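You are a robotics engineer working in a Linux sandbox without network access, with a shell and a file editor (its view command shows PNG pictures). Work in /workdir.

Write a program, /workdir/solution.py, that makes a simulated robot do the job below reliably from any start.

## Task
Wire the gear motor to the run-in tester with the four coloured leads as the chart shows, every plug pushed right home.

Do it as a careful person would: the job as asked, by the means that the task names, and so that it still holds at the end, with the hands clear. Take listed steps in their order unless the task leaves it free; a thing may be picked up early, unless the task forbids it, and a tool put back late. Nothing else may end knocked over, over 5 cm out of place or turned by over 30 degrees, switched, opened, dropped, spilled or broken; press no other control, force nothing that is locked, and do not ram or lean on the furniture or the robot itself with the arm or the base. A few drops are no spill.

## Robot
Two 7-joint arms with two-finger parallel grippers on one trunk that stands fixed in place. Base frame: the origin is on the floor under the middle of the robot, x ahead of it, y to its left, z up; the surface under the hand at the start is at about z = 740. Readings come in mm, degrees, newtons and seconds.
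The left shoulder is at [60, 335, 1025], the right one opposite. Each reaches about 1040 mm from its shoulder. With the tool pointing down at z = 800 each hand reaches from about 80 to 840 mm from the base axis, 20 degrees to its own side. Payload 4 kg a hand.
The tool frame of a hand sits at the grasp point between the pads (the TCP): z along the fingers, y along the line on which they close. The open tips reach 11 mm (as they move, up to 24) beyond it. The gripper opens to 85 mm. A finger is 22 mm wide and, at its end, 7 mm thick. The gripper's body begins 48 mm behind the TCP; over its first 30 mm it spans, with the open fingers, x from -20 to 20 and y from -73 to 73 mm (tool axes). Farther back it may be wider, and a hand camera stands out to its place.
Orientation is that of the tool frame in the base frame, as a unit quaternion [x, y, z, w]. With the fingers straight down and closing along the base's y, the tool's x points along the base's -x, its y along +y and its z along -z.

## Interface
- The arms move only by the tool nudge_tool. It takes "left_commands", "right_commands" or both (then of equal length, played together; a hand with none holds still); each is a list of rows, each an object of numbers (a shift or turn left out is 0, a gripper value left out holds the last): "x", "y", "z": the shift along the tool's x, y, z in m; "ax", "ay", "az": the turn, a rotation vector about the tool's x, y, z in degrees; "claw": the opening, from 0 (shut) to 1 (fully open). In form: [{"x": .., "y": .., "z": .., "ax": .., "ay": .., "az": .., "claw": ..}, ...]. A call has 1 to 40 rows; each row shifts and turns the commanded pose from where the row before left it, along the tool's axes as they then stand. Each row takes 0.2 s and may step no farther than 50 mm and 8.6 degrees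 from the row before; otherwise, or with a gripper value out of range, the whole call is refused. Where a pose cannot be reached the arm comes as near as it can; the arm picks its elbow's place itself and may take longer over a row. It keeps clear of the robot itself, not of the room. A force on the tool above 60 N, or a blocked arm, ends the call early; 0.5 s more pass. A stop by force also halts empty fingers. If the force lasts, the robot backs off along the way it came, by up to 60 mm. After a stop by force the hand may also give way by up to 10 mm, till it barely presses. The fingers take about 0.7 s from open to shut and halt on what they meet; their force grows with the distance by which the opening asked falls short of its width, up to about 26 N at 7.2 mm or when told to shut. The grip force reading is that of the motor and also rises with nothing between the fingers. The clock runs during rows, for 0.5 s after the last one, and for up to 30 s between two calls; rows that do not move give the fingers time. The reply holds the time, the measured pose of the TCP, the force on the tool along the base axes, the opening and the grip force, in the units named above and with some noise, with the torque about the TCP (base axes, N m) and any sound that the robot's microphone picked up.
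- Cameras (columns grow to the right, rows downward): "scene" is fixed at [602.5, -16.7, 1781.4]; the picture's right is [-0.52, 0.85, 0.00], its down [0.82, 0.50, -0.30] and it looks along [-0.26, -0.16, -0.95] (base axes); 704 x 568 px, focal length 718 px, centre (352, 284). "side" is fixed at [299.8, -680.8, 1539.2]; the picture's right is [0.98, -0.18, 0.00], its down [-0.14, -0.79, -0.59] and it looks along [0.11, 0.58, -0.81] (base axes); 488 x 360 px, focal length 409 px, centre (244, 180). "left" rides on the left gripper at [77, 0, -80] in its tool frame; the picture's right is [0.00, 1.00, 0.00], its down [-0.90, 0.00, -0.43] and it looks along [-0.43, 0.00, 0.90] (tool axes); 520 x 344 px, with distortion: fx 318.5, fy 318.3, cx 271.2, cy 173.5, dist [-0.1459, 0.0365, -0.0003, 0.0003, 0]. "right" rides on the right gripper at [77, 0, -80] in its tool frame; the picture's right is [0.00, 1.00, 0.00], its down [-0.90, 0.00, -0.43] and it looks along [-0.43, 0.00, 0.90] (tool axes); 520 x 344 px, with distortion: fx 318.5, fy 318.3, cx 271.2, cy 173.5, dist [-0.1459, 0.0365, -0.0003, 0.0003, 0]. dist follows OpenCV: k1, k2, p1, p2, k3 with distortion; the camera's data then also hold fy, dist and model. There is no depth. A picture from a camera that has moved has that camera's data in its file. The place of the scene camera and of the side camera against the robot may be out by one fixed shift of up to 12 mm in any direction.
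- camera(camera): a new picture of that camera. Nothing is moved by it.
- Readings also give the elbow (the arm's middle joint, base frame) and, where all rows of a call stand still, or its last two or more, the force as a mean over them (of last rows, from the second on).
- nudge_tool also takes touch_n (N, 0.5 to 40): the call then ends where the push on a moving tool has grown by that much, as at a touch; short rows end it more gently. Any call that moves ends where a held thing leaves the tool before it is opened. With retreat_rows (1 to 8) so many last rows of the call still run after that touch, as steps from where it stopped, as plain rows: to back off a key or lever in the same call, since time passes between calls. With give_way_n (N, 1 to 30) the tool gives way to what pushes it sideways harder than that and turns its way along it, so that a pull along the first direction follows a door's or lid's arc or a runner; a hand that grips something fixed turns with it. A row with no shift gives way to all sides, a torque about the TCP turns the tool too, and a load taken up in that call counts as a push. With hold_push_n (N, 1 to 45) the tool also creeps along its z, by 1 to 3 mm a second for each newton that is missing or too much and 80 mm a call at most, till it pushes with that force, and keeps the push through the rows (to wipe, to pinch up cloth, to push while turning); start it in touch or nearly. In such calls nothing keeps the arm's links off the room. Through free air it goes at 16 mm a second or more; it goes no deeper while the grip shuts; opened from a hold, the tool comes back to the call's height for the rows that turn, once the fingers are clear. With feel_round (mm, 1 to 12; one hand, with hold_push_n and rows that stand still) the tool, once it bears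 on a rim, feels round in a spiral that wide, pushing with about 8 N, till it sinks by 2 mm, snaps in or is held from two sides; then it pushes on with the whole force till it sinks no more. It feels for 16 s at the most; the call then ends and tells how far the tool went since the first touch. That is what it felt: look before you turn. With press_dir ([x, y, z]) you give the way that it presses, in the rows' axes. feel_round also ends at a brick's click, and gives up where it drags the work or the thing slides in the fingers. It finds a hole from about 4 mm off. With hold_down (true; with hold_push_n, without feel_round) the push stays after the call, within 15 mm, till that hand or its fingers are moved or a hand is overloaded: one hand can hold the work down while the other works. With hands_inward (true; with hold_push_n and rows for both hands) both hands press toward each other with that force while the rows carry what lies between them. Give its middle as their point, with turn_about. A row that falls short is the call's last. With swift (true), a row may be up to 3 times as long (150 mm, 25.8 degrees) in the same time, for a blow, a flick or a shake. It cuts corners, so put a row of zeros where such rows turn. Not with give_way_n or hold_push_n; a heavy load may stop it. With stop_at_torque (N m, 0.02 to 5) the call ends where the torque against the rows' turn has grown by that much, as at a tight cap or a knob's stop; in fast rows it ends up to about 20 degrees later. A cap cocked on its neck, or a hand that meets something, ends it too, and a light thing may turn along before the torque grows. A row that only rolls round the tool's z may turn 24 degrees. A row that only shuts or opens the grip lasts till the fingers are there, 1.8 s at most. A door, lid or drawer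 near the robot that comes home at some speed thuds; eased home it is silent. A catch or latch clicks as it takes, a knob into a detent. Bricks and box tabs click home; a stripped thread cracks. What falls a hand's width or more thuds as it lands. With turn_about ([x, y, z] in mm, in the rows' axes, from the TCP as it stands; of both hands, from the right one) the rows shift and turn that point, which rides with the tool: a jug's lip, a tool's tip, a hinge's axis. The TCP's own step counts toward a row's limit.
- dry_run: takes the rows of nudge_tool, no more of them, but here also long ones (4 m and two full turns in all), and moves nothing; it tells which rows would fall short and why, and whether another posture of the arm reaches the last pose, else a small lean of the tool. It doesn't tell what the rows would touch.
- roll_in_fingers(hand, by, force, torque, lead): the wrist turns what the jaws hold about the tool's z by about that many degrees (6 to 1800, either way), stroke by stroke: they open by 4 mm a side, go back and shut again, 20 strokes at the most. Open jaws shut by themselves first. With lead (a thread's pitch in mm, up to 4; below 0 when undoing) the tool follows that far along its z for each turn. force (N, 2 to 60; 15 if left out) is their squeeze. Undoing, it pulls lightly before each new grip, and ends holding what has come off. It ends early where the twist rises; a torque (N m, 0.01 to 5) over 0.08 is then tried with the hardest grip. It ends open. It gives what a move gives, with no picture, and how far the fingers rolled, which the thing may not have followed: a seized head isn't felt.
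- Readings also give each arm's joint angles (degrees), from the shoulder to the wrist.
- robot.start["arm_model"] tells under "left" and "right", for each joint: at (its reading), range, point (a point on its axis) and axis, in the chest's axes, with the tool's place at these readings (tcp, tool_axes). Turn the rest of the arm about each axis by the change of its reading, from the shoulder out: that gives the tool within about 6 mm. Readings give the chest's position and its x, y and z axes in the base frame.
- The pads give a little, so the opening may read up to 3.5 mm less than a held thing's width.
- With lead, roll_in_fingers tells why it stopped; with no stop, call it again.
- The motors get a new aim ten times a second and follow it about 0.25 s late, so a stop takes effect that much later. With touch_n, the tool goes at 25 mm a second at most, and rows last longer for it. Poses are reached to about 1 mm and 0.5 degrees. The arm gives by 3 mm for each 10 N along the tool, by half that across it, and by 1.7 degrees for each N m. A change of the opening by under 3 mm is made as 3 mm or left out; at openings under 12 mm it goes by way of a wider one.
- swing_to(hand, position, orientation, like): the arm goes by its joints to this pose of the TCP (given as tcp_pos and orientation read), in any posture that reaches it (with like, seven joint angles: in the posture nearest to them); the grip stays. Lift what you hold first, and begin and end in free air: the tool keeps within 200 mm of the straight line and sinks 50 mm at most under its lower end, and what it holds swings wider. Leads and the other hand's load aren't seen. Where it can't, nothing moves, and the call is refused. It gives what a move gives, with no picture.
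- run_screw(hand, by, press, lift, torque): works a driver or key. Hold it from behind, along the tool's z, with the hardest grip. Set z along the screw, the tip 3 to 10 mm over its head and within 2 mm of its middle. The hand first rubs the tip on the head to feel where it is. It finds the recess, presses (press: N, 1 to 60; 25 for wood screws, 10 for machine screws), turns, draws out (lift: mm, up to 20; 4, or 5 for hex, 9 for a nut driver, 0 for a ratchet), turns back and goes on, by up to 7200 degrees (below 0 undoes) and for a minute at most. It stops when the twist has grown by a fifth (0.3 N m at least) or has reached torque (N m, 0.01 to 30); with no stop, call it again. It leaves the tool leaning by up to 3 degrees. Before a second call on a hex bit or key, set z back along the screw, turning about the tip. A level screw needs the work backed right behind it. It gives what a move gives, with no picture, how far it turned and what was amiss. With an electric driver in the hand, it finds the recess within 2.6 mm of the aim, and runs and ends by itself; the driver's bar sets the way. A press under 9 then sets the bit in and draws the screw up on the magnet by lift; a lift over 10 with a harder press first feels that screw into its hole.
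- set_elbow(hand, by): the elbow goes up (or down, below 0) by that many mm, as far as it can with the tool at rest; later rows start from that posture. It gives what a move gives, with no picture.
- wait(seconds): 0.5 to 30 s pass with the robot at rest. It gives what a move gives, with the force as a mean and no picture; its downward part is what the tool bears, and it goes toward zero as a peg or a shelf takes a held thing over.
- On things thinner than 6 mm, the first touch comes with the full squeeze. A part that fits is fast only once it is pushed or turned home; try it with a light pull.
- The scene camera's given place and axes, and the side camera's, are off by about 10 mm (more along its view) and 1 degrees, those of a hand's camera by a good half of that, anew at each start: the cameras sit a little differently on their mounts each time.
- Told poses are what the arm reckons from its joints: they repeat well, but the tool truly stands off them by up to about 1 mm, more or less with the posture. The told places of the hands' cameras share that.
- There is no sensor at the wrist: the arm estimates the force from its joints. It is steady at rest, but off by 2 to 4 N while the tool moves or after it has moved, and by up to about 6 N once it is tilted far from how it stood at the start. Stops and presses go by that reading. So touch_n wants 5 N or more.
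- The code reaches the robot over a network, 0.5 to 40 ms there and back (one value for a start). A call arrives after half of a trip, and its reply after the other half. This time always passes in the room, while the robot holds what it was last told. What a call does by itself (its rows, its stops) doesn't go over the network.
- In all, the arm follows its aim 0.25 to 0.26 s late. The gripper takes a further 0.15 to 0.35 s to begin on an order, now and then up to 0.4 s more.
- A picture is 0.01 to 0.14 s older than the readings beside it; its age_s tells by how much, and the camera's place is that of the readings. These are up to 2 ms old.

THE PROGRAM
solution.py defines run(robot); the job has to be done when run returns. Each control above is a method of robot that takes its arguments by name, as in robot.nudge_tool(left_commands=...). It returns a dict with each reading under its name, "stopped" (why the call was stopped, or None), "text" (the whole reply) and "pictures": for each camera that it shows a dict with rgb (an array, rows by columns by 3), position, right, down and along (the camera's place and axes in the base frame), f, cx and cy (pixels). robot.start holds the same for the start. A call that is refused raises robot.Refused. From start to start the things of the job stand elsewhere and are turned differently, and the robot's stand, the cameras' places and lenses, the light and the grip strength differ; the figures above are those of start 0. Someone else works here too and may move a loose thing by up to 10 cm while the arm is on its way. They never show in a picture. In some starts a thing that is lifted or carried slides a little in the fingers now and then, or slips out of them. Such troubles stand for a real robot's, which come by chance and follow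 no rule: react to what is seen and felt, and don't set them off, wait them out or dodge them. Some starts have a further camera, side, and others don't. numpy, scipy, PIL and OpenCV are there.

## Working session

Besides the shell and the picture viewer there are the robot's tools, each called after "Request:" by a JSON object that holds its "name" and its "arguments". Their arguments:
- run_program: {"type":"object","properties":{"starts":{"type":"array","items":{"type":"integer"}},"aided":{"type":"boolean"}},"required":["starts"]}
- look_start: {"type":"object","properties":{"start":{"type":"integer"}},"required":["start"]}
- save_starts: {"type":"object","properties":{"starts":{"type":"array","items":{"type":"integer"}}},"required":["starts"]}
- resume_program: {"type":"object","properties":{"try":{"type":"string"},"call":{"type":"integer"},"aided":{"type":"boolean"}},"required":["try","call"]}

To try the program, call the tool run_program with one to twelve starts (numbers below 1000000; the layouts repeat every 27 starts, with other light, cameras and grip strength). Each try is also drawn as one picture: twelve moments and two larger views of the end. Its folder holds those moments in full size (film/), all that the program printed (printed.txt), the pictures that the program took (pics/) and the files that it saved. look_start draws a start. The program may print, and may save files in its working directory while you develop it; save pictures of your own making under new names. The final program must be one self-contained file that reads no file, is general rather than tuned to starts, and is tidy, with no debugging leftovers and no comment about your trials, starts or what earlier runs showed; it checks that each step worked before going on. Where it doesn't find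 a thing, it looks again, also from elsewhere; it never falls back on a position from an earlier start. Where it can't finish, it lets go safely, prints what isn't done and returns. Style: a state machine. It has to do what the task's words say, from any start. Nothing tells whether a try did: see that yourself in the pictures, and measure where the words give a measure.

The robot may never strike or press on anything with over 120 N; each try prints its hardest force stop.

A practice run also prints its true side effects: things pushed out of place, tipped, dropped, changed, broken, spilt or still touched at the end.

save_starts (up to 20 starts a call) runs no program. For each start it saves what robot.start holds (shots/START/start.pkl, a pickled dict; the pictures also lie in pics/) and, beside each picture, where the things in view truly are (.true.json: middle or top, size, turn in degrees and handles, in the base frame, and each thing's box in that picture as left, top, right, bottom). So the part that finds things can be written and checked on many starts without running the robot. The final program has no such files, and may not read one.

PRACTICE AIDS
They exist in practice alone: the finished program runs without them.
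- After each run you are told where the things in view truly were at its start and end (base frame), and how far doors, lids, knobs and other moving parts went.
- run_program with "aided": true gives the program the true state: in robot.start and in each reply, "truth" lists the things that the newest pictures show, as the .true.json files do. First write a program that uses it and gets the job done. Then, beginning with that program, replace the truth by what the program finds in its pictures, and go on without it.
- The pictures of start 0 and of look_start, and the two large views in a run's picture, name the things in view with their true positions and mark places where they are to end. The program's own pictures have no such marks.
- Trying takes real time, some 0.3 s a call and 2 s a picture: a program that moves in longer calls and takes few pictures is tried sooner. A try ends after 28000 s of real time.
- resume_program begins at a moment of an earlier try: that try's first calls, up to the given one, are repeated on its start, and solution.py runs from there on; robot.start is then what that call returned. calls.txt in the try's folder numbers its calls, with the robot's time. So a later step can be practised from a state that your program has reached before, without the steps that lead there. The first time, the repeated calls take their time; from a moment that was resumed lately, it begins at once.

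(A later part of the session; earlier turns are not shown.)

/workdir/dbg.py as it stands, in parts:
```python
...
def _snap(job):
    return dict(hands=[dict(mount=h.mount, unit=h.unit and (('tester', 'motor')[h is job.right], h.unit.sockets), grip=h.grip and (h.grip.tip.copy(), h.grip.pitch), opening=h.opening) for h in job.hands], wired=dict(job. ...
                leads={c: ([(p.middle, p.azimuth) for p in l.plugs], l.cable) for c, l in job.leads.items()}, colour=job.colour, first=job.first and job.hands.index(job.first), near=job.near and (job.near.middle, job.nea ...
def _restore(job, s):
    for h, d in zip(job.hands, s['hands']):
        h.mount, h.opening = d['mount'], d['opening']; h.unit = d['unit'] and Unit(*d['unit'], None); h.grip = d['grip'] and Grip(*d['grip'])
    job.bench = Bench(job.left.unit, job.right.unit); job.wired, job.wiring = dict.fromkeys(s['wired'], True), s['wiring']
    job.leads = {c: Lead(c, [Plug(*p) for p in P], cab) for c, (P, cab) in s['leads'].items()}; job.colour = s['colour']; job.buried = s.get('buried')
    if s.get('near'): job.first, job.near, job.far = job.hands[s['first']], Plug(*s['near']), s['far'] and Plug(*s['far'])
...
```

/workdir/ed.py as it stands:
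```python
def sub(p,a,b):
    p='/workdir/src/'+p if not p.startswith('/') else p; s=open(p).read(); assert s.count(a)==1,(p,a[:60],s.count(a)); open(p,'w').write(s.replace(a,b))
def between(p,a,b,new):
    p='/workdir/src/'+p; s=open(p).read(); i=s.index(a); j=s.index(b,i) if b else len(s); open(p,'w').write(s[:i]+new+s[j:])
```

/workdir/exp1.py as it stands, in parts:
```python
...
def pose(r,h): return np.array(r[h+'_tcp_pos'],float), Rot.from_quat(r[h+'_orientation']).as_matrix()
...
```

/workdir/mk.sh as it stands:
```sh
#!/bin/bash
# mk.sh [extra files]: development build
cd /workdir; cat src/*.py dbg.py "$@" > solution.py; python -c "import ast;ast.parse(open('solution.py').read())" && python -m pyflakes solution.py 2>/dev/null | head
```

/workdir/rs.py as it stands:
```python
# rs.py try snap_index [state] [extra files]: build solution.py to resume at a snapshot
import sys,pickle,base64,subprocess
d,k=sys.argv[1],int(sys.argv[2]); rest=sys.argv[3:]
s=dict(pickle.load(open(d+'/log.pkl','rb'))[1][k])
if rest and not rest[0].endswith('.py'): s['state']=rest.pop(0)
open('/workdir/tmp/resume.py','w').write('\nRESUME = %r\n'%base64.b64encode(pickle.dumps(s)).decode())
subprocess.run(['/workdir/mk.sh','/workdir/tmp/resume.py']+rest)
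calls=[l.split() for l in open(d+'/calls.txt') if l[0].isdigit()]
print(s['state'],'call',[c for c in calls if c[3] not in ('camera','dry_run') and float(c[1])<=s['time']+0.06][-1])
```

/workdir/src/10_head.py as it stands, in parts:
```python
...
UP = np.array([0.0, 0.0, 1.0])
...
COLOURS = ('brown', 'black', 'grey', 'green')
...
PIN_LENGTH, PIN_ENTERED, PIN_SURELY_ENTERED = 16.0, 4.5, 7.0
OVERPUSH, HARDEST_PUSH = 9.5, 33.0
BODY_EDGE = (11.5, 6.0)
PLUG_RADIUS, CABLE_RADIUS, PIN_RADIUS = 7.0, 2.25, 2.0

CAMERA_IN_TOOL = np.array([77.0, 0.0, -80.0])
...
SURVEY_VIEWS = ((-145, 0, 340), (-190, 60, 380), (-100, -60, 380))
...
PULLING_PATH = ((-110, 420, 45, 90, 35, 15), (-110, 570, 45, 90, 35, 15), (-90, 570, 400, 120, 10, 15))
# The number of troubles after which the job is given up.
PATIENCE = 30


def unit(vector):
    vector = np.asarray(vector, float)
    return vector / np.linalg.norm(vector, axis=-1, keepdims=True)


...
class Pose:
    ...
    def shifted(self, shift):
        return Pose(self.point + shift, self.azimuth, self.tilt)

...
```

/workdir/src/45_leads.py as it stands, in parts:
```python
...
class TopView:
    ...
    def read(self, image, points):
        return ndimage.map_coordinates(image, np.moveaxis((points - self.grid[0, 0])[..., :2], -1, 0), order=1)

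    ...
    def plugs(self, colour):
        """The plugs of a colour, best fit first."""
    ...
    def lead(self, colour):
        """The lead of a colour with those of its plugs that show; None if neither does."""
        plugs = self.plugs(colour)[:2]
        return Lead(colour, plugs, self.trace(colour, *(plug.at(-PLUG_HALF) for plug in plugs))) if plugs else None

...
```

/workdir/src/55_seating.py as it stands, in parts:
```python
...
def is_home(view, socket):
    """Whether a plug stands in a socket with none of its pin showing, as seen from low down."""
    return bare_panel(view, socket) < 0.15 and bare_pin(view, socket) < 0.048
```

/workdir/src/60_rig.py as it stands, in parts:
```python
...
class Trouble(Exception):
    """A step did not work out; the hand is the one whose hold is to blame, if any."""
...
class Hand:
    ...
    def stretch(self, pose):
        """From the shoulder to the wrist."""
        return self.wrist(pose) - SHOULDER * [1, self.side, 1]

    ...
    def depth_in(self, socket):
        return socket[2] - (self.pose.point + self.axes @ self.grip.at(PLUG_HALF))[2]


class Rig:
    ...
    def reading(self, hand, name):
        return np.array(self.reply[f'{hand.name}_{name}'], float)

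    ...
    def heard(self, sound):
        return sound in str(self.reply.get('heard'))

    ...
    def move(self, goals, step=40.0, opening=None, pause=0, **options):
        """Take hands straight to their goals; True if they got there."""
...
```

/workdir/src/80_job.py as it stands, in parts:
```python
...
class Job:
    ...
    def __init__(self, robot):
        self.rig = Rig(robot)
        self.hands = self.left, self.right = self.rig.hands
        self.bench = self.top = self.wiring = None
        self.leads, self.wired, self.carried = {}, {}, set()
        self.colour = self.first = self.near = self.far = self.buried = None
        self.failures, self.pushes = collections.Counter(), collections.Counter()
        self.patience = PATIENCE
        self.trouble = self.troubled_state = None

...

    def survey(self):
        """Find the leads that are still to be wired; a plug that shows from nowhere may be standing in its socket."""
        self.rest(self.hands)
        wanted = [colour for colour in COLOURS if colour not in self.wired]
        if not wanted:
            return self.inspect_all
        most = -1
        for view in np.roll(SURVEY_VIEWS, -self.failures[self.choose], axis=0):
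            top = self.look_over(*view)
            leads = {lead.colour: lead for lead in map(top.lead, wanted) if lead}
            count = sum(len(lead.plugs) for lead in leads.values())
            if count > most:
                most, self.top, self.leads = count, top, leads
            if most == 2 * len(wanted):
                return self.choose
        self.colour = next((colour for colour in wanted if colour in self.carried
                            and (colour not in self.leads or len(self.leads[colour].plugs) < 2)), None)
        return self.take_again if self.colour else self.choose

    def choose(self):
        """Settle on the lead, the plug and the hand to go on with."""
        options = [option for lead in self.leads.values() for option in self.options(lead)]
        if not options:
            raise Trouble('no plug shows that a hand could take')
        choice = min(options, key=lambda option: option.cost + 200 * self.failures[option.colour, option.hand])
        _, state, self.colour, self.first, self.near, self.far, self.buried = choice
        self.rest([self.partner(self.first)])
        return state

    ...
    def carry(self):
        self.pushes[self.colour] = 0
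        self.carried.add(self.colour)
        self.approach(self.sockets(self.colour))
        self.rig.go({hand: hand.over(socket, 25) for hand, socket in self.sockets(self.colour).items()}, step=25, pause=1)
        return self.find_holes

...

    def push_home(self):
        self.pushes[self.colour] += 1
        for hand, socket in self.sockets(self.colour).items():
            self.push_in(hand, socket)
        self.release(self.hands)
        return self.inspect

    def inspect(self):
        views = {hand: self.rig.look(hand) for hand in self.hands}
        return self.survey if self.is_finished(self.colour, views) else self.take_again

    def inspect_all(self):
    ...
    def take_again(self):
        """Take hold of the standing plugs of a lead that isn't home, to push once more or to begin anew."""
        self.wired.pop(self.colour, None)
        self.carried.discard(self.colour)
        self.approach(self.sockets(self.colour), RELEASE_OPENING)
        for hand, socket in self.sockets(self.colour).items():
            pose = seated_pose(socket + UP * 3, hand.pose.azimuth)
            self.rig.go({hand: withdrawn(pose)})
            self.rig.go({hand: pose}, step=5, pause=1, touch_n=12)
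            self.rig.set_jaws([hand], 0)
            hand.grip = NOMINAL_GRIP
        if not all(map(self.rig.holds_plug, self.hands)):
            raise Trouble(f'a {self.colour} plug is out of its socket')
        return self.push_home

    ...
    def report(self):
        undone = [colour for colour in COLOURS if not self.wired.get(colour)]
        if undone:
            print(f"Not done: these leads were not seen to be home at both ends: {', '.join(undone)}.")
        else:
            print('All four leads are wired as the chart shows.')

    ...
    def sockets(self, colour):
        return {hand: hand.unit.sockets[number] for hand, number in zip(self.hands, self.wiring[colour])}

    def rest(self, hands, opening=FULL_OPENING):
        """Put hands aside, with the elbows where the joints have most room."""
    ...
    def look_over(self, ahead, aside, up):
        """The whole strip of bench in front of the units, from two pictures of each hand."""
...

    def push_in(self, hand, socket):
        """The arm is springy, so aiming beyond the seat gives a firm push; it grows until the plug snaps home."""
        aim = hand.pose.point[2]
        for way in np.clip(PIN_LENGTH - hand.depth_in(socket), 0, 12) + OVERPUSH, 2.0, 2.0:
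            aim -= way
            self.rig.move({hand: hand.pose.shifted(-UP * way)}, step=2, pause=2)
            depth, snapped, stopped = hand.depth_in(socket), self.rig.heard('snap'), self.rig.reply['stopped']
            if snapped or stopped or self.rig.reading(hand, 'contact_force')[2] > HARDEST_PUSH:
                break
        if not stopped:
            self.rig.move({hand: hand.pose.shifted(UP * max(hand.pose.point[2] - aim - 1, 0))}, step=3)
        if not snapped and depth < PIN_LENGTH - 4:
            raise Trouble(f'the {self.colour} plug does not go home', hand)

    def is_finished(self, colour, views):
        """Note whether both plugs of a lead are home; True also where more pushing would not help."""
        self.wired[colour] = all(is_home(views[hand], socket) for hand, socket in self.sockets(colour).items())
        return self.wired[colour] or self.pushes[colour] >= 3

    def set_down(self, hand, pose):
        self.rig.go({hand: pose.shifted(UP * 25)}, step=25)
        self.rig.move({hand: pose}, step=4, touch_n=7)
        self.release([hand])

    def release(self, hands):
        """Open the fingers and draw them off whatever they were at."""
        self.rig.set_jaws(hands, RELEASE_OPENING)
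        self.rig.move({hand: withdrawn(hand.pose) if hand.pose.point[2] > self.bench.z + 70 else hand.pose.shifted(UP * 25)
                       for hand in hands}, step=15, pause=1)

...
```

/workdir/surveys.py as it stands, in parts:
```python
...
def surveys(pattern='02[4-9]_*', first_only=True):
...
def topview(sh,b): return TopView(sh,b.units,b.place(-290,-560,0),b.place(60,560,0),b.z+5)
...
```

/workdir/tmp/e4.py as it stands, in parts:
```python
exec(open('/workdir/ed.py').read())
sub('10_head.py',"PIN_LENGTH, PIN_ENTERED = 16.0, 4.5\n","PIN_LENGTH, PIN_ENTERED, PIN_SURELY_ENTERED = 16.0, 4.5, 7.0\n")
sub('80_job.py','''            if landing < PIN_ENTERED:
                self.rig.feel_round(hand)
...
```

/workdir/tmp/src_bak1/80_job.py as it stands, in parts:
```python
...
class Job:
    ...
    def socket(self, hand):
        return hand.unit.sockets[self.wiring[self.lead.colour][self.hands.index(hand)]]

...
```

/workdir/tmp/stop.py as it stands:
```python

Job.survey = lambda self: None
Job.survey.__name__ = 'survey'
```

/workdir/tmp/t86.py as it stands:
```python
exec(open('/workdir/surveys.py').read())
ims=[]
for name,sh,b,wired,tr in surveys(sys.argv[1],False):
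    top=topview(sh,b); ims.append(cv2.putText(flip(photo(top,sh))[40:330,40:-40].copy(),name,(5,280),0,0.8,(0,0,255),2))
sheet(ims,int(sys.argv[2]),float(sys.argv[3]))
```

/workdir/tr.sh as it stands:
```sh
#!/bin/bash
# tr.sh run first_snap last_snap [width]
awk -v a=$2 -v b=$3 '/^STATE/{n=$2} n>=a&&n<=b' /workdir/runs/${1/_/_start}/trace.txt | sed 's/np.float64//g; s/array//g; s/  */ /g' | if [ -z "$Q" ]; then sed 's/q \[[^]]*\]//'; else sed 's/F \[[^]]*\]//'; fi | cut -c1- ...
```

```bash
cd /workdir && grep -n "STATE\|TROUBLE\|SLIP\|choose\|force\|HEARD [^s]" runs/033_start131/trace.txt | sed 's/np.float64//g; s/array//g; s/  */ /g; s/q \[[^]]*\]//; s/^[0-9]*://' | awk '/^STATE/{printf "%s%s:%s@%s ", "", $2,$3,$4; next} {print "\n   " substr($0,1,200)}' | tail -48; python tmp/t86.py '033_start131' 2 0.6
```

```text
    choose ('take_first', 'brown', 'left', ([347.5, 289.9, 745.4]), ([ 298.5, -253.8, 745.4]), np.False_, {'brown': 2, 'black': 2, 'grey': 2, 'green': 2})
5:take_first@85.8 6:take_second@96.6 7:carry@110.0 8:find_holes@115.7 9:push_home@128.3 10:inspect@138.7 11:survey@138.7 12:g@149.4 
    choose ('take_first', 'black', 'left', ([275.4, 272.5, 745.4]), ([ 258.7, -271.5, 745.4]), np.False_, {'black': 2, 'grey': 2, 'green': 2})
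13:take_first@154.2 14:take_second@164.9 15:carry@179.2 
   SLIP

   TROUBLE a move fell short (SLIP carry)
16:regroup@190.4 17:draw_out@204.5 18:take_second@227.1 
   TROUBLE the black plug is not where it lay
19:regroup@242.3 20:draw_out@257.9 
   SLIP

   TROUBLE a move fell short (SLIP draw_out)
21:regroup@279.9 22:survey@292.3 23:g@305.0 
    choose ('take_first', 'grey', 'left', ([421.9, 143. , 745.4]), ([ 414.2, -402. , 745.4]), np.False_, {'black': 2, 'grey': 2, 'green': 2})
24:take_first@309.0 
   TROUBLE the grey plug is not where it lay
25:regroup@321.3 26:survey@332.3 27:g@344.5 
    choose ('take_first', 'grey', 'right', ([ 414.2, -402.3, 745.4]), ([422.2, 143.1, 745.4]), np.False_, {'black': 2, 'grey': 2, 'green': 2})
28:take_first@350.4 29:take_second@361.9 
   TROUBLE the grey plug is not where it lay
30:regroup@378.5 31:draw_out@393.0 32:take_second@413.5 33:carry@431.9 
   TROUBLE a move fell short (out of reach)
34:regroup@436.9 
    mv l 439.6 [389.3 40.7 987.1] 177 -8 err 42.6 2.8  F [ 13.7 -11.2 -19.6] g 14.1 stopped in row 4 (left hand): the force on the tool passed its limit at 65 N (the readings are from after the stop); th

    mv l 442.7 [375.2 40.4 980.4] 175 -5 err 19.4 3.2  F [-1.8 -2.4 2.3] g 14.1 stopped in row 3 (left hand): the force on the tool passed its limit at 66 N (the readings are from after the stop); the co

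    mv r 442.7 [ 375.2 -205.3 1005.5] 180 -5 err 2.9 1.5  F [-1. 0.3 -1.6] g 14.1 stopped in row 3 (left hand): the force on the tool passed its limit at 66 N (the readings are from after the stop); the 

    mv l 449.3 [315.2 206.6 980.4] 90 30 err 3.5 0.6  F [ 0. -1.7 -0.4] g 14.1 HEARD thud
35:take_second@455.4 36:carry@465.9 37:find_holes@471.9 38:push_home@490.6 39:inspect@500.7 40:survey@500.7 41:g@513.2 
    choose ('take_first', 'green', 'right', ([ 374.7, -417. , 745.4]), ([367. , 126.7, 745.4]), np.False_, {'black': 2, 'green': 2})
42:take_first@518.2 43:take_second@529.7 44:carry@545.0 45:find_holes@551.0 46:push_home@564.1 47:inspect@574.4 48:survey@574.4 49:g@588.7 
    choose ('take_first', 'black', 'right', ([382.1, -49.1, 745.4]), None, np.False_, {'black': 2})
50:take_first@594.0 51:pull_free@606.4 
    mv r 622.2 [ 395.2 -644.5 1140.4] 300 10 err 0.6 0.2  F [ 0.2 0.5 -0.8] g 14.1 HEARD thud
52:draw_out@622.2 53:take_second@645.5 
   TROUBLE the black plug does not lie free
54:regroup@653.1 55:take_second@666.3 
   TROUBLE the black plug does not lie free
56:regroup@671.7 57:draw_out@685.9 58:take_second@706.8 
   TROUBLE the black plug does not lie free
59:regroup@715.2 60:survey@738.8 61:g@752.8 
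    choose ('take_first', 'black', 'right', ([ 334.5, -324.6, 745.4]), None, np.False_, {'black': 2})
62:take_first@757.5 63:pull_free@768.0 64:draw_out@780.5 65:take_second@803.7 
   TROUBLE the black plug does not lie free
66:finish@812.8 67:report@845.3 
```

View /workdir/tmp/a.png

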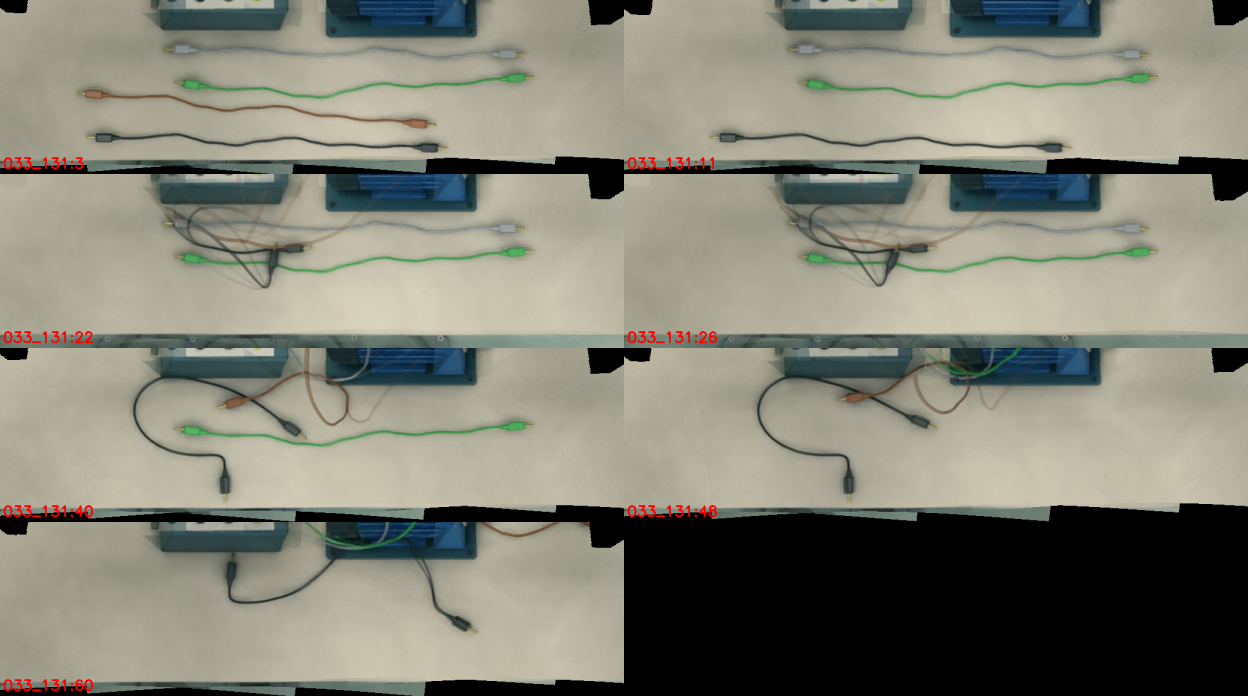

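```bash
cd /workdir && f() { sed 's/np.float64//g; s/array//g; s/  */ /g; s/q \[[^]]*\]//; s/Pose(.*)), .stopped in row 3/../' | cut -c1-190; }; grep -B12 -m1 "TROUBLE" runs/033_start132/trace.txt | f; echo; grep -B22 "does not go home" runs/033_start141/trace.txt | f; echo; grep -B32 "STATE.*take_again" runs/033_start139/trace.txt | grep "bare\|STATE" | tr '\n' ' '
```

```text
 socket [-0.9 -0.9 0. ]
 mv l 189.2 [560.5 115.5 863.2] 180 -35 err 0.8 0.3  F [ 1.8 2.4 -0.4] g 14.0 
 mv l 192.5 [560.5 115.5 848.2] 180 -35 err 8.9 0.3  F [1.4 1.5 0.6] g 14.0 stopped in row 14 (left hand): touch's lin !!! 
 set_jaws (45, [44.8], '')
 set_jaws (0, [0.0], '')
SLIP
 depth_in 1.0
 feel_round (215.1, Pose(point=([561.2, 123.7, 835.7]), azimuth=(181.30041448266553), tilt=(-35.16970452844452)), None, ['the left tool went since the first touch: [0.2, 8.0, -1.6]'])
 mv l 216.0 [561.2 123.7 843.7] 181 -35 err 8.8 0.8  F [1.3 1. 0.2] g 0.0 
 mv l 217.7 [562.5 115.2 882.2] 181 -35 err 0.7 0.2  F [0.3 1.3 0.2] g 0.0 
 pic 36 l
 measure_grip (([18.3, 2.5, 77. ]), (67.6))
TROUBLE the left hand has no proper hold of the green plug

 pic 73 l
 measure_grip (([13. , 0.4, 49.2]), (54.6))
 socket [-0.1 0.3 0. ]
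 mv l 465.7 [411.1 55.9 863.9] 180 -35 err 0.8 0.3  F [-0.6 -1.9 0. ] g 13.9 
 mv l 468.9 [411.1 55.9 848.9] 180 -35 err 8.3 0.2  F [-1.7 -1.3 -0.3] g 13.9 stopped in row 13 (left hand): touch's lin !!! 
 depth_in 1.7
 feel_round (474.2, .. (left hand): it sank and bears again, or is held from two sides; the commanded pose is now the measured one', ['the left tool went since the first touch: [3.0, 1.5, -5
 depth_in 7.1
 pic 74 r
 measure_grip (([14.6, -0.2, 45.2]), (49.7))
 socket [ 0. -0.2 0. ]
 mv r 475.8 [ 422.8 -202.4 919.2] 170 -40 err 0.8 0.3  F [-1.7 1.3 2.1] g 13.9 
 mv r 479.5 [ 422.8 -202.4 904.2] 170 -40 err 2.0 0.8  F [2.9 0.8 3.9] g 13.9 
 depth_in 8.7
 depth_in 8.7
STATE 45 push_home 479.5 grey
 depth_in 7.1
 mv l 482.4 [414.8 56.8 833.1] 180 -36 err 14.5 1.2  F [-9.5 3.5 30.4] g 13.9 !!! 
 depth_in 10.7
 mv l 483.5 [413.7 56.5 845.5] 180 -38 err 1.6 0.5  F [-10.5 3.6 34.7] g 13.9 
 depth_in 11.0
 mv l 485.2 [413.5 56.2 862.1] 181 -38 err 14.9 1.3  F [-3.8 -0.4 2.5] g 13.9 !!! 
TROUBLE the grey plug does not go home

STATE 41 push_home 505.2 green STATE 42 inspect 517.4 green   bare_panel 0.0   bare_pin 0.0   bare_panel 0.0   bare_pin 0.059 STATE 43 take_again 517.4 green 
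```

```bash
cd /workdir && cat > tmp/e5.py <<'EOF'
exec(open('/workdir/ed.py').read())
sub('10_head.py',"OVERPUSH, HARDEST_PUSH = 9.5, 33.0\n","OVERPUSH, HARDEST_PUSH = 9.5, 33.0\n# A pushing arm spreads outward by this share of what it gives.\nSPREAD = 0.2\n")
between('80_job.py',"    def push_home(","    def inspect(",'''    def push_home(self):
        """Push both plugs in; one that sticks is let go and taken anew, which sets it straight in the fingers."""
        self.pushes[self.colour] += 1
        stuck = [hand for hand, socket in self.sockets(self.colour).items() if not self.push_in(hand, socket)]
        if stuck and self.pushes[self.colour] > 1:
            raise Trouble(f'the {self.colour} plug does not go home', stuck[0])
        self.release(self.hands)
        return self.take_again if stuck else self.inspect

''')
between('80_job.py',"    def push_in(","    def is_finished(",'''    def push_in(self, hand, socket):
        """The arm is springy, so aiming beyond the seat gives a firm push; it grows until the plug snaps home."""
        push = -UP - SPREAD * unit(hand.stretch(hand.pose) * [1, 1, 0])
        aim = hand.pose.point
        for way in push * OVERPUSH - UP * np.clip(PIN_LENGTH - hand.depth_in(socket), 0, 12), push * 2, push * 2:
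            aim = aim + way
            self.rig.move({hand: hand.pose.shifted(way)}, step=2, pause=2)
            depth, snapped, stopped = hand.depth_in(socket), self.rig.heard('snap'), self.rig.reply['stopped']
            if snapped or stopped or self.rig.reading(hand, 'contact_force')[2] > HARDEST_PUSH:
                break
        if not stopped:
            self.rig.move({hand: hand.pose.shifted(hand.pose.point - aim)}, step=3)
        if depth < PIN_SURELY_ENTERED and not snapped:
            raise Trouble(f'the {self.colour} pin is not in its socket', hand)
        return snapped or depth > PIN_LENGTH - 4

''')
between('80_job.py',"    def survey(","    def choose(",'''    def survey(self):
        """Find the leads that are still to be wired; a plug that shows from nowhere may be standing in its socket."""
        self.rest(self.hands)
        if len(self.wired) == len(COLOURS):
            return self.inspect_all
        most = -1
        for view in np.roll(SURVEY_VIEWS, -self.failures[self.choose], axis=0):
            top = self.look_over(*view)
            leads = {lead.colour: lead for lead in map(top.lead, COLOURS) if lead}
            self.wired = {colour: home for colour, home in self.wired.items() if colour not in leads}
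            count = sum(len(lead.plugs) for lead in leads.values())
            if count > most:
                most, self.top, self.leads = count, top, leads
            if most == 2 * (len(COLOURS) - len(self.wired)):
                return self.choose
        lying = [lead.colour for lead in self.leads.values() if len(lead.plugs) == 2]
        self.colour = min(self.carried.difference(self.wired, lying), default=None)
        return self.take_again if self.colour else self.choose

''')
EOF
python tmp/e5.py; grep -A12 "STATE 41" runs/033_start139/trace.txt | grep -c snap; python rs.py runs/030_start119 8 tmp/stop.py
```

```text
1
find_holes call ['102', '118.8', 's', 'nudge_tool']
```

Request:
{"name": "resume_program", "arguments": {"try": "runs/030_start119", "call": 102, "aided": true}}

```text
start 119: the program ran to its end; ended at 150 s after 16 calls; force stops 0; side effects: none; picture: runs/034_start119/film.png
truly, at the start (base frame, mm): brown test lead middle [492.0, -103.0, 743.0]; brown test plug middle [461.0, 168.0, 747.0], turned 82.0 degrees; brown test plug middle [527.0, -374.0, 747.0], turned 102.0 degrees; black test lead middle [423.0, -59.0, 743.0]; black test plug middle [376.0, 210.0, 747.0], turned 72.0 degrees; black test plug middle [469.0, -328.0, 747.0], turned 109.0 degrees; grey test lead middle [531.0, 75.0, 743.0]; grey test plug middle [551.0, 347.0, 747.0], turned 83.0 degrees; grey test plug middle [513.0, -197.0, 747.0], turned 86.0 degrees; green test lead middle [410.0, -39.0, 744.0]; green test plug middle [413.0, 231.0, 747.0], turned -175.0 degrees; green test plug middle [398.0, -310.0, 747.0], turned -5.0 degrees
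truly, at the end (base frame, mm): brown test lead middle [491.0, -103.0, 743.0]; brown test plug middle [461.0, 168.0, 747.0], turned 93.0 degrees; brown test plug middle [527.0, -374.0, 747.0], turned 102.0 degrees; black test lead middle [423.0, -59.0, 743.0]; black test plug middle [376.0, 210.0, 747.0], turned 72.0 degrees; black test plug middle [469.0, -328.0, 747.0], turned 109.0 degrees; grey test lead middle [665.0, -21.0, 923.0]; grey test plug middle [579.0, 106.0, 822.0], turned 0.0 degrees; grey test plug middle [591.0, -156.0, 880.0], turned 180.0 degrees; green test lead middle [410.0, -39.0, 744.0]; green test plug middle [413.0, 231.0, 747.0], turned -175.0 degrees; green test plug middle [398.0, -310.0, 747.0], turned -5.0 degrees; wiring chart middle [894.0, 96.0, 873.0], turned -92.0 degrees
 | wired 1 t 150.2
```

```bash
cd /workdir && ./tr.sh 034_119 1 2
```

```text
STATE 1 push_home 140.3 grey
 depth_in 11.0
 mv l 142.9 [559.4 108.1 831.7] 180 -36 err 9.3 0.8  F [-4.8 1.8 19.4] g 14.0 HEARD snap
 depth_in 16.0
 mv l 144.2 [560.8 106.3 850.1] 180 -36 err 9.0 0.6  F [-0.8 1.1 7.1] g 14.0 
 depth_in 12.0
 mv r 146.6 [ 568.3 -157.3 889.5] 179 -36 err 8.6 0.9  F [-2.6 -0.5 13.6] g 14.0 HEARD snap
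 depth_in 16.8
 mv r 147.7 [ 571.1 -154.7 906.3] 179 -37 err 8.2 0.8  F [-1. 0.1 1.6] g 14.0 
 set_jaws (24.0, [23.9, 23.9], '')
 mv l 150.2 [525.4 107.3 866.2] 180 -36 err 0.6 0.5  F [-0.7 1.5 1.5] g 23.9 
 mv r 150.2 [ 535.2 -155.3 923.2] 179 -36 err 0.7 0.1  F [-1.4 -0.4 1. ] g 23.9 
STATE 2 inspect 150.2 grey
 pic 2 l
 pic 3 r
 bare_panel 0.0
 bare_pin -0.0
 bare_panel 0.0
 bare_pin -0.007
```

```bash
cd /workdir && sed -i 's/^SPREAD = 0.2/SPREAD = 0.35/' src/10_head.py && ./tr.sh 033_139 41 44 | grep -v "pic\|bare_panel" | cut -c1-120 | head -44; ./mk.sh; python -c "print([(s,s%27) for s in (146,147,148,149,150,151,152,153,154,155,156,158)])"
```

```text
STATE 41 push_home 505.2 green
 depth_in 10.4
 mv l 507.7 [461.1 17.3 830.2] 180 -35 err 9.8 0.7  F [-5.5 3.2 21.5] g 14.0 HEARD snap
 depth_in 15.5
 mv l 508.8 [460.7 17.4 848.8] 180 -36 err 8.7 0.4  F [-1.2 0.5 5.2] g 14.0 
 depth_in 10.1
 mv r 511.3 [ 474.8 -279.2 891.4] 173 -35 err 13.0 1.4  F [-10.8 -0.6 28.1] g 14.0 !!! 
 depth_in 12.1
 mv r 512.4 [ 474.2 -279.2 902.4] 173 -36 err 1.9 0.3  F [-12.1 -0.3 30.1] g 14.0 
 depth_in 12.1
 mv r 513.5 [ 474.3 -279.2 902.3] 173 -36 err 0.6 0.1  F [-10.8 -2.3 30.6] g 14.0 
 depth_in 13.6
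 mv r 515.0 [ 474.7 -279.2 917.2] 173 -36 err 14.1 1.3  F [-2.6 -0.8 1.5] g 14.0 !!! 
 set_jaws (24.0, [23.9, 23.9], '')
 mv l 517.4 [426. 17. 865.1] 181 -36 err 0.6 0.5  F [0.6 0.4 0.6] g 23.9 
 mv r 517.4 [ 440.4 -274.8 928.1] 173 -35 err 2.0 0.6  F [ 0.2 -2.1 -1.1] g 23.9 
STATE 42 inspect 517.4 green
 bare_pin 0.0
 bare_pin 0.059
STATE 43 take_again 517.4 green
 mv l 519.8 [374.2 17.8 970.2] 180 -10 err 0.7 0.5  F [ 0.9 -0.3 -0.9] g 23.9 
 mv r 519.8 [ 387.3 -262.5 970.2] 170 -10 err 0.6 0.2  F [ 1.3 -0.4 -1.5] g 23.9 
 mv l 521.3 [426.4 18. 868.8] 180 -35 err 1.5 0.8  F [-0.4 1.6 1.7] g 23.9 
 mv l 523.9 [461.4 17.8 843.8] 180 -35 err 1.7 0.3  F [-1.2 -0.1 1.1] g 23.9 
 set_jaws (0, [14.0], '')
 mv r 527.0 [ 438.7 -271.6 926.8] 170 -35 err 0.3 0.2  F [ 1.3 -1. 1.3] g 23.9 
 mv r 529.5 [ 473.2 -277.6 901.8] 170 -35 err 1.2 0.2  F [-0.8 -0.1 1.2] g 23.9 
 set_jaws (0, [14.0], '')
STATE 44 push_home 530.6 green
 depth_in 13.3
 mv l 532.9 [461.9 16.3 831.3] 180 -35 err 12.0 0.8  F [-6.4 6. 22.6] g 14.0 !!! 
 depth_in 13.4
 mv l 534.0 [461.5 17.5 841.2] 180 -36 err 1.9 0.4  F [-5.9 5.9 25.5] g 14.0 
 depth_in 13.3
 mv l 535.1 [461.4 17.5 841.1] 180 -36 err 1.8 0.4  F [-7.2 6.5 28.9] g 14.0 
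 depth_in 13.4
 mv l 536.6 [461.6 17.3 857.5] 180 -37 err 14.1 1.0  F [-1.1 2.8 3.5] g 14.0 !!! 
 depth_in 12.0
 mv r 538.9 [ 473.6 -278.3 889.2] 170 -35 err 8.0 0.6  F [-4.3 -3.2 20.2] g 14.0 HEARD snap
 depth_in 17.3
 mv r 540.0 [ 473.2 -278.2 904.2] 170 -36 err 6.8 0.5  F [-0.8 -2.8 7.3] g 14.0 
 set_jaws (24.0, [23.9, 23.9], '')
 mv l 542.9 [427.4 17.3 868.4] 180 -36 err 1.5 0.4  F [-0.1 0.6 0.6] g 23.9 
 mv r 542.9 [ 439. -272.3 922.4] 170 -35 err 1.6 0.4  F [ 0. -0.7 0.5] g 23.9 
[(146, 11), (147, 12), (148, 13), (149, 14), (150, 15), (151, 16), (152, 17), (153, 18), (154, 19), (155, 20), (156, 21), (158, 23)]
```

```bash
cd /workdir && grep -h feel_round runs/03*/trace.txt | grep -c snap; cat > tmp/e6.py <<'EOF'
exec(open('/workdir/ed.py').read())
between('80_job.py',"    def push_home(","    def inspect(",'''    def push_home(self):
        self.pushes[self.colour] += 1
        if self.pushes[self.colour] > MOST_PUSHES:
            raise Trouble(f'the {self.colour} lead does not go home')
        for hand, socket in self.sockets(self.colour).items():
            if self.push_in(hand, socket):
                self.snapped.add((self.colour, hand))
        self.release(self.hands)
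        return self.inspect

''')
sub('80_job.py','''it grows until the plug snaps home."""''','''it grows until the plug snaps home. True if it did."""''')
sub('80_job.py',"        return snapped or depth > PIN_LENGTH - 4\n","        return snapped\n")
between('80_job.py',"    def is_finished(","    def set_down(",'''    def is_finished(self, colour, views):
        """Whether both plugs of a lead were heard and are seen to be home; after the last push either sign will do."""
        judge = all if self.pushes[colour] < MOST_PUSHES else any
        return all(judge([(colour, hand) in self.snapped, is_home(views[hand], socket)])
                   for hand, socket in self.sockets(colour).items())

''')
sub('80_job.py','''        return self.survey if self.is_finished(self.colour, views) else self.take_again
''','''        if not self.is_finished(self.colour, views):
            return self.take_again
        self.wired.add(self.colour)
        return self.survey
''')
sub('80_job.py',"        self.leads, self.wired, self.carried = {}, {}, set()\n","        self.leads, self.carried, self.snapped, self.wired = {}, set(), set(), set()\n")
sub('80_job.py',"        self.carried.add(self.colour)\n","        self.snapped -= {(self.colour, hand) for hand in self.hands}\n        self.carried.add(self.colour)\n")
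sub('80_job.py',"        self.wired.pop(self.colour, None)\n","        self.wired.discard(self.colour)\n")
sub('80_job.py',"            self.wired = {colour: home for colour, home in self.wired.items() if colour not in leads}\n","            self.wired.difference_update(leads)\n")
sub('80_job.py',"if not self.wired.get(colour)]","if colour not in self.wired]")
sub('80_job.py',"Take hold of the standing plugs of a lead that isn't home, to push once more or to begin anew.","Take hold of the standing plugs of a lead that isn't home, which sets them straight in the fingers.")
sub('10_head.py',"# The number of troubles after which the job is given up.\nPATIENCE = 30\n","# The number of pushes after which a lead is begun anew, and of troubles after which the job is given up.\nMOST_PUSHES, PATIENCE = 3, 30\n")
sub('/workdir/dbg.py',"wired=dict(job.wired)","wired=set(job.wired)")
sub('/workdir/dbg.py',"job.wired, job.wiring = dict.fromkeys(s['wired'], True), s['wiring']","job.wired, job.wiring = set(s['wired']), s['wiring']; job.carried = set(job.wired); job.snapped = set(itertools.product(job.wired, job.hands))")
EOF
python tmp/e6.py; cat > tmp/t98.py <<'EOF'
# plugs of wired colours that the survey would wrongly see on the bench
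exec(open('/workdir/surveys.py').read())
n=0
for name,sh,b,w,tr in surveys('030_* 033_*',False):
    if not w: continue
    top=topview(sh[:4],b); n+=1
    for c in w:
        P=top.plugs(c)
        if P: print(name,c,[(p.middle.round(),round(p.fit,2)) for p in P])
print(n)
EOF
time python tmp/t98.py; ./mk.sh
```

```text
0
033_131:40 brown [(array([413.,  56., 745.]), np.float64(0.9))]
033_131:48 brown [(array([422.,  61., 745.]), np.float64(0.87))]
88
real	0m59.333s
user	0m56.848s
sys	0m1.767s
```

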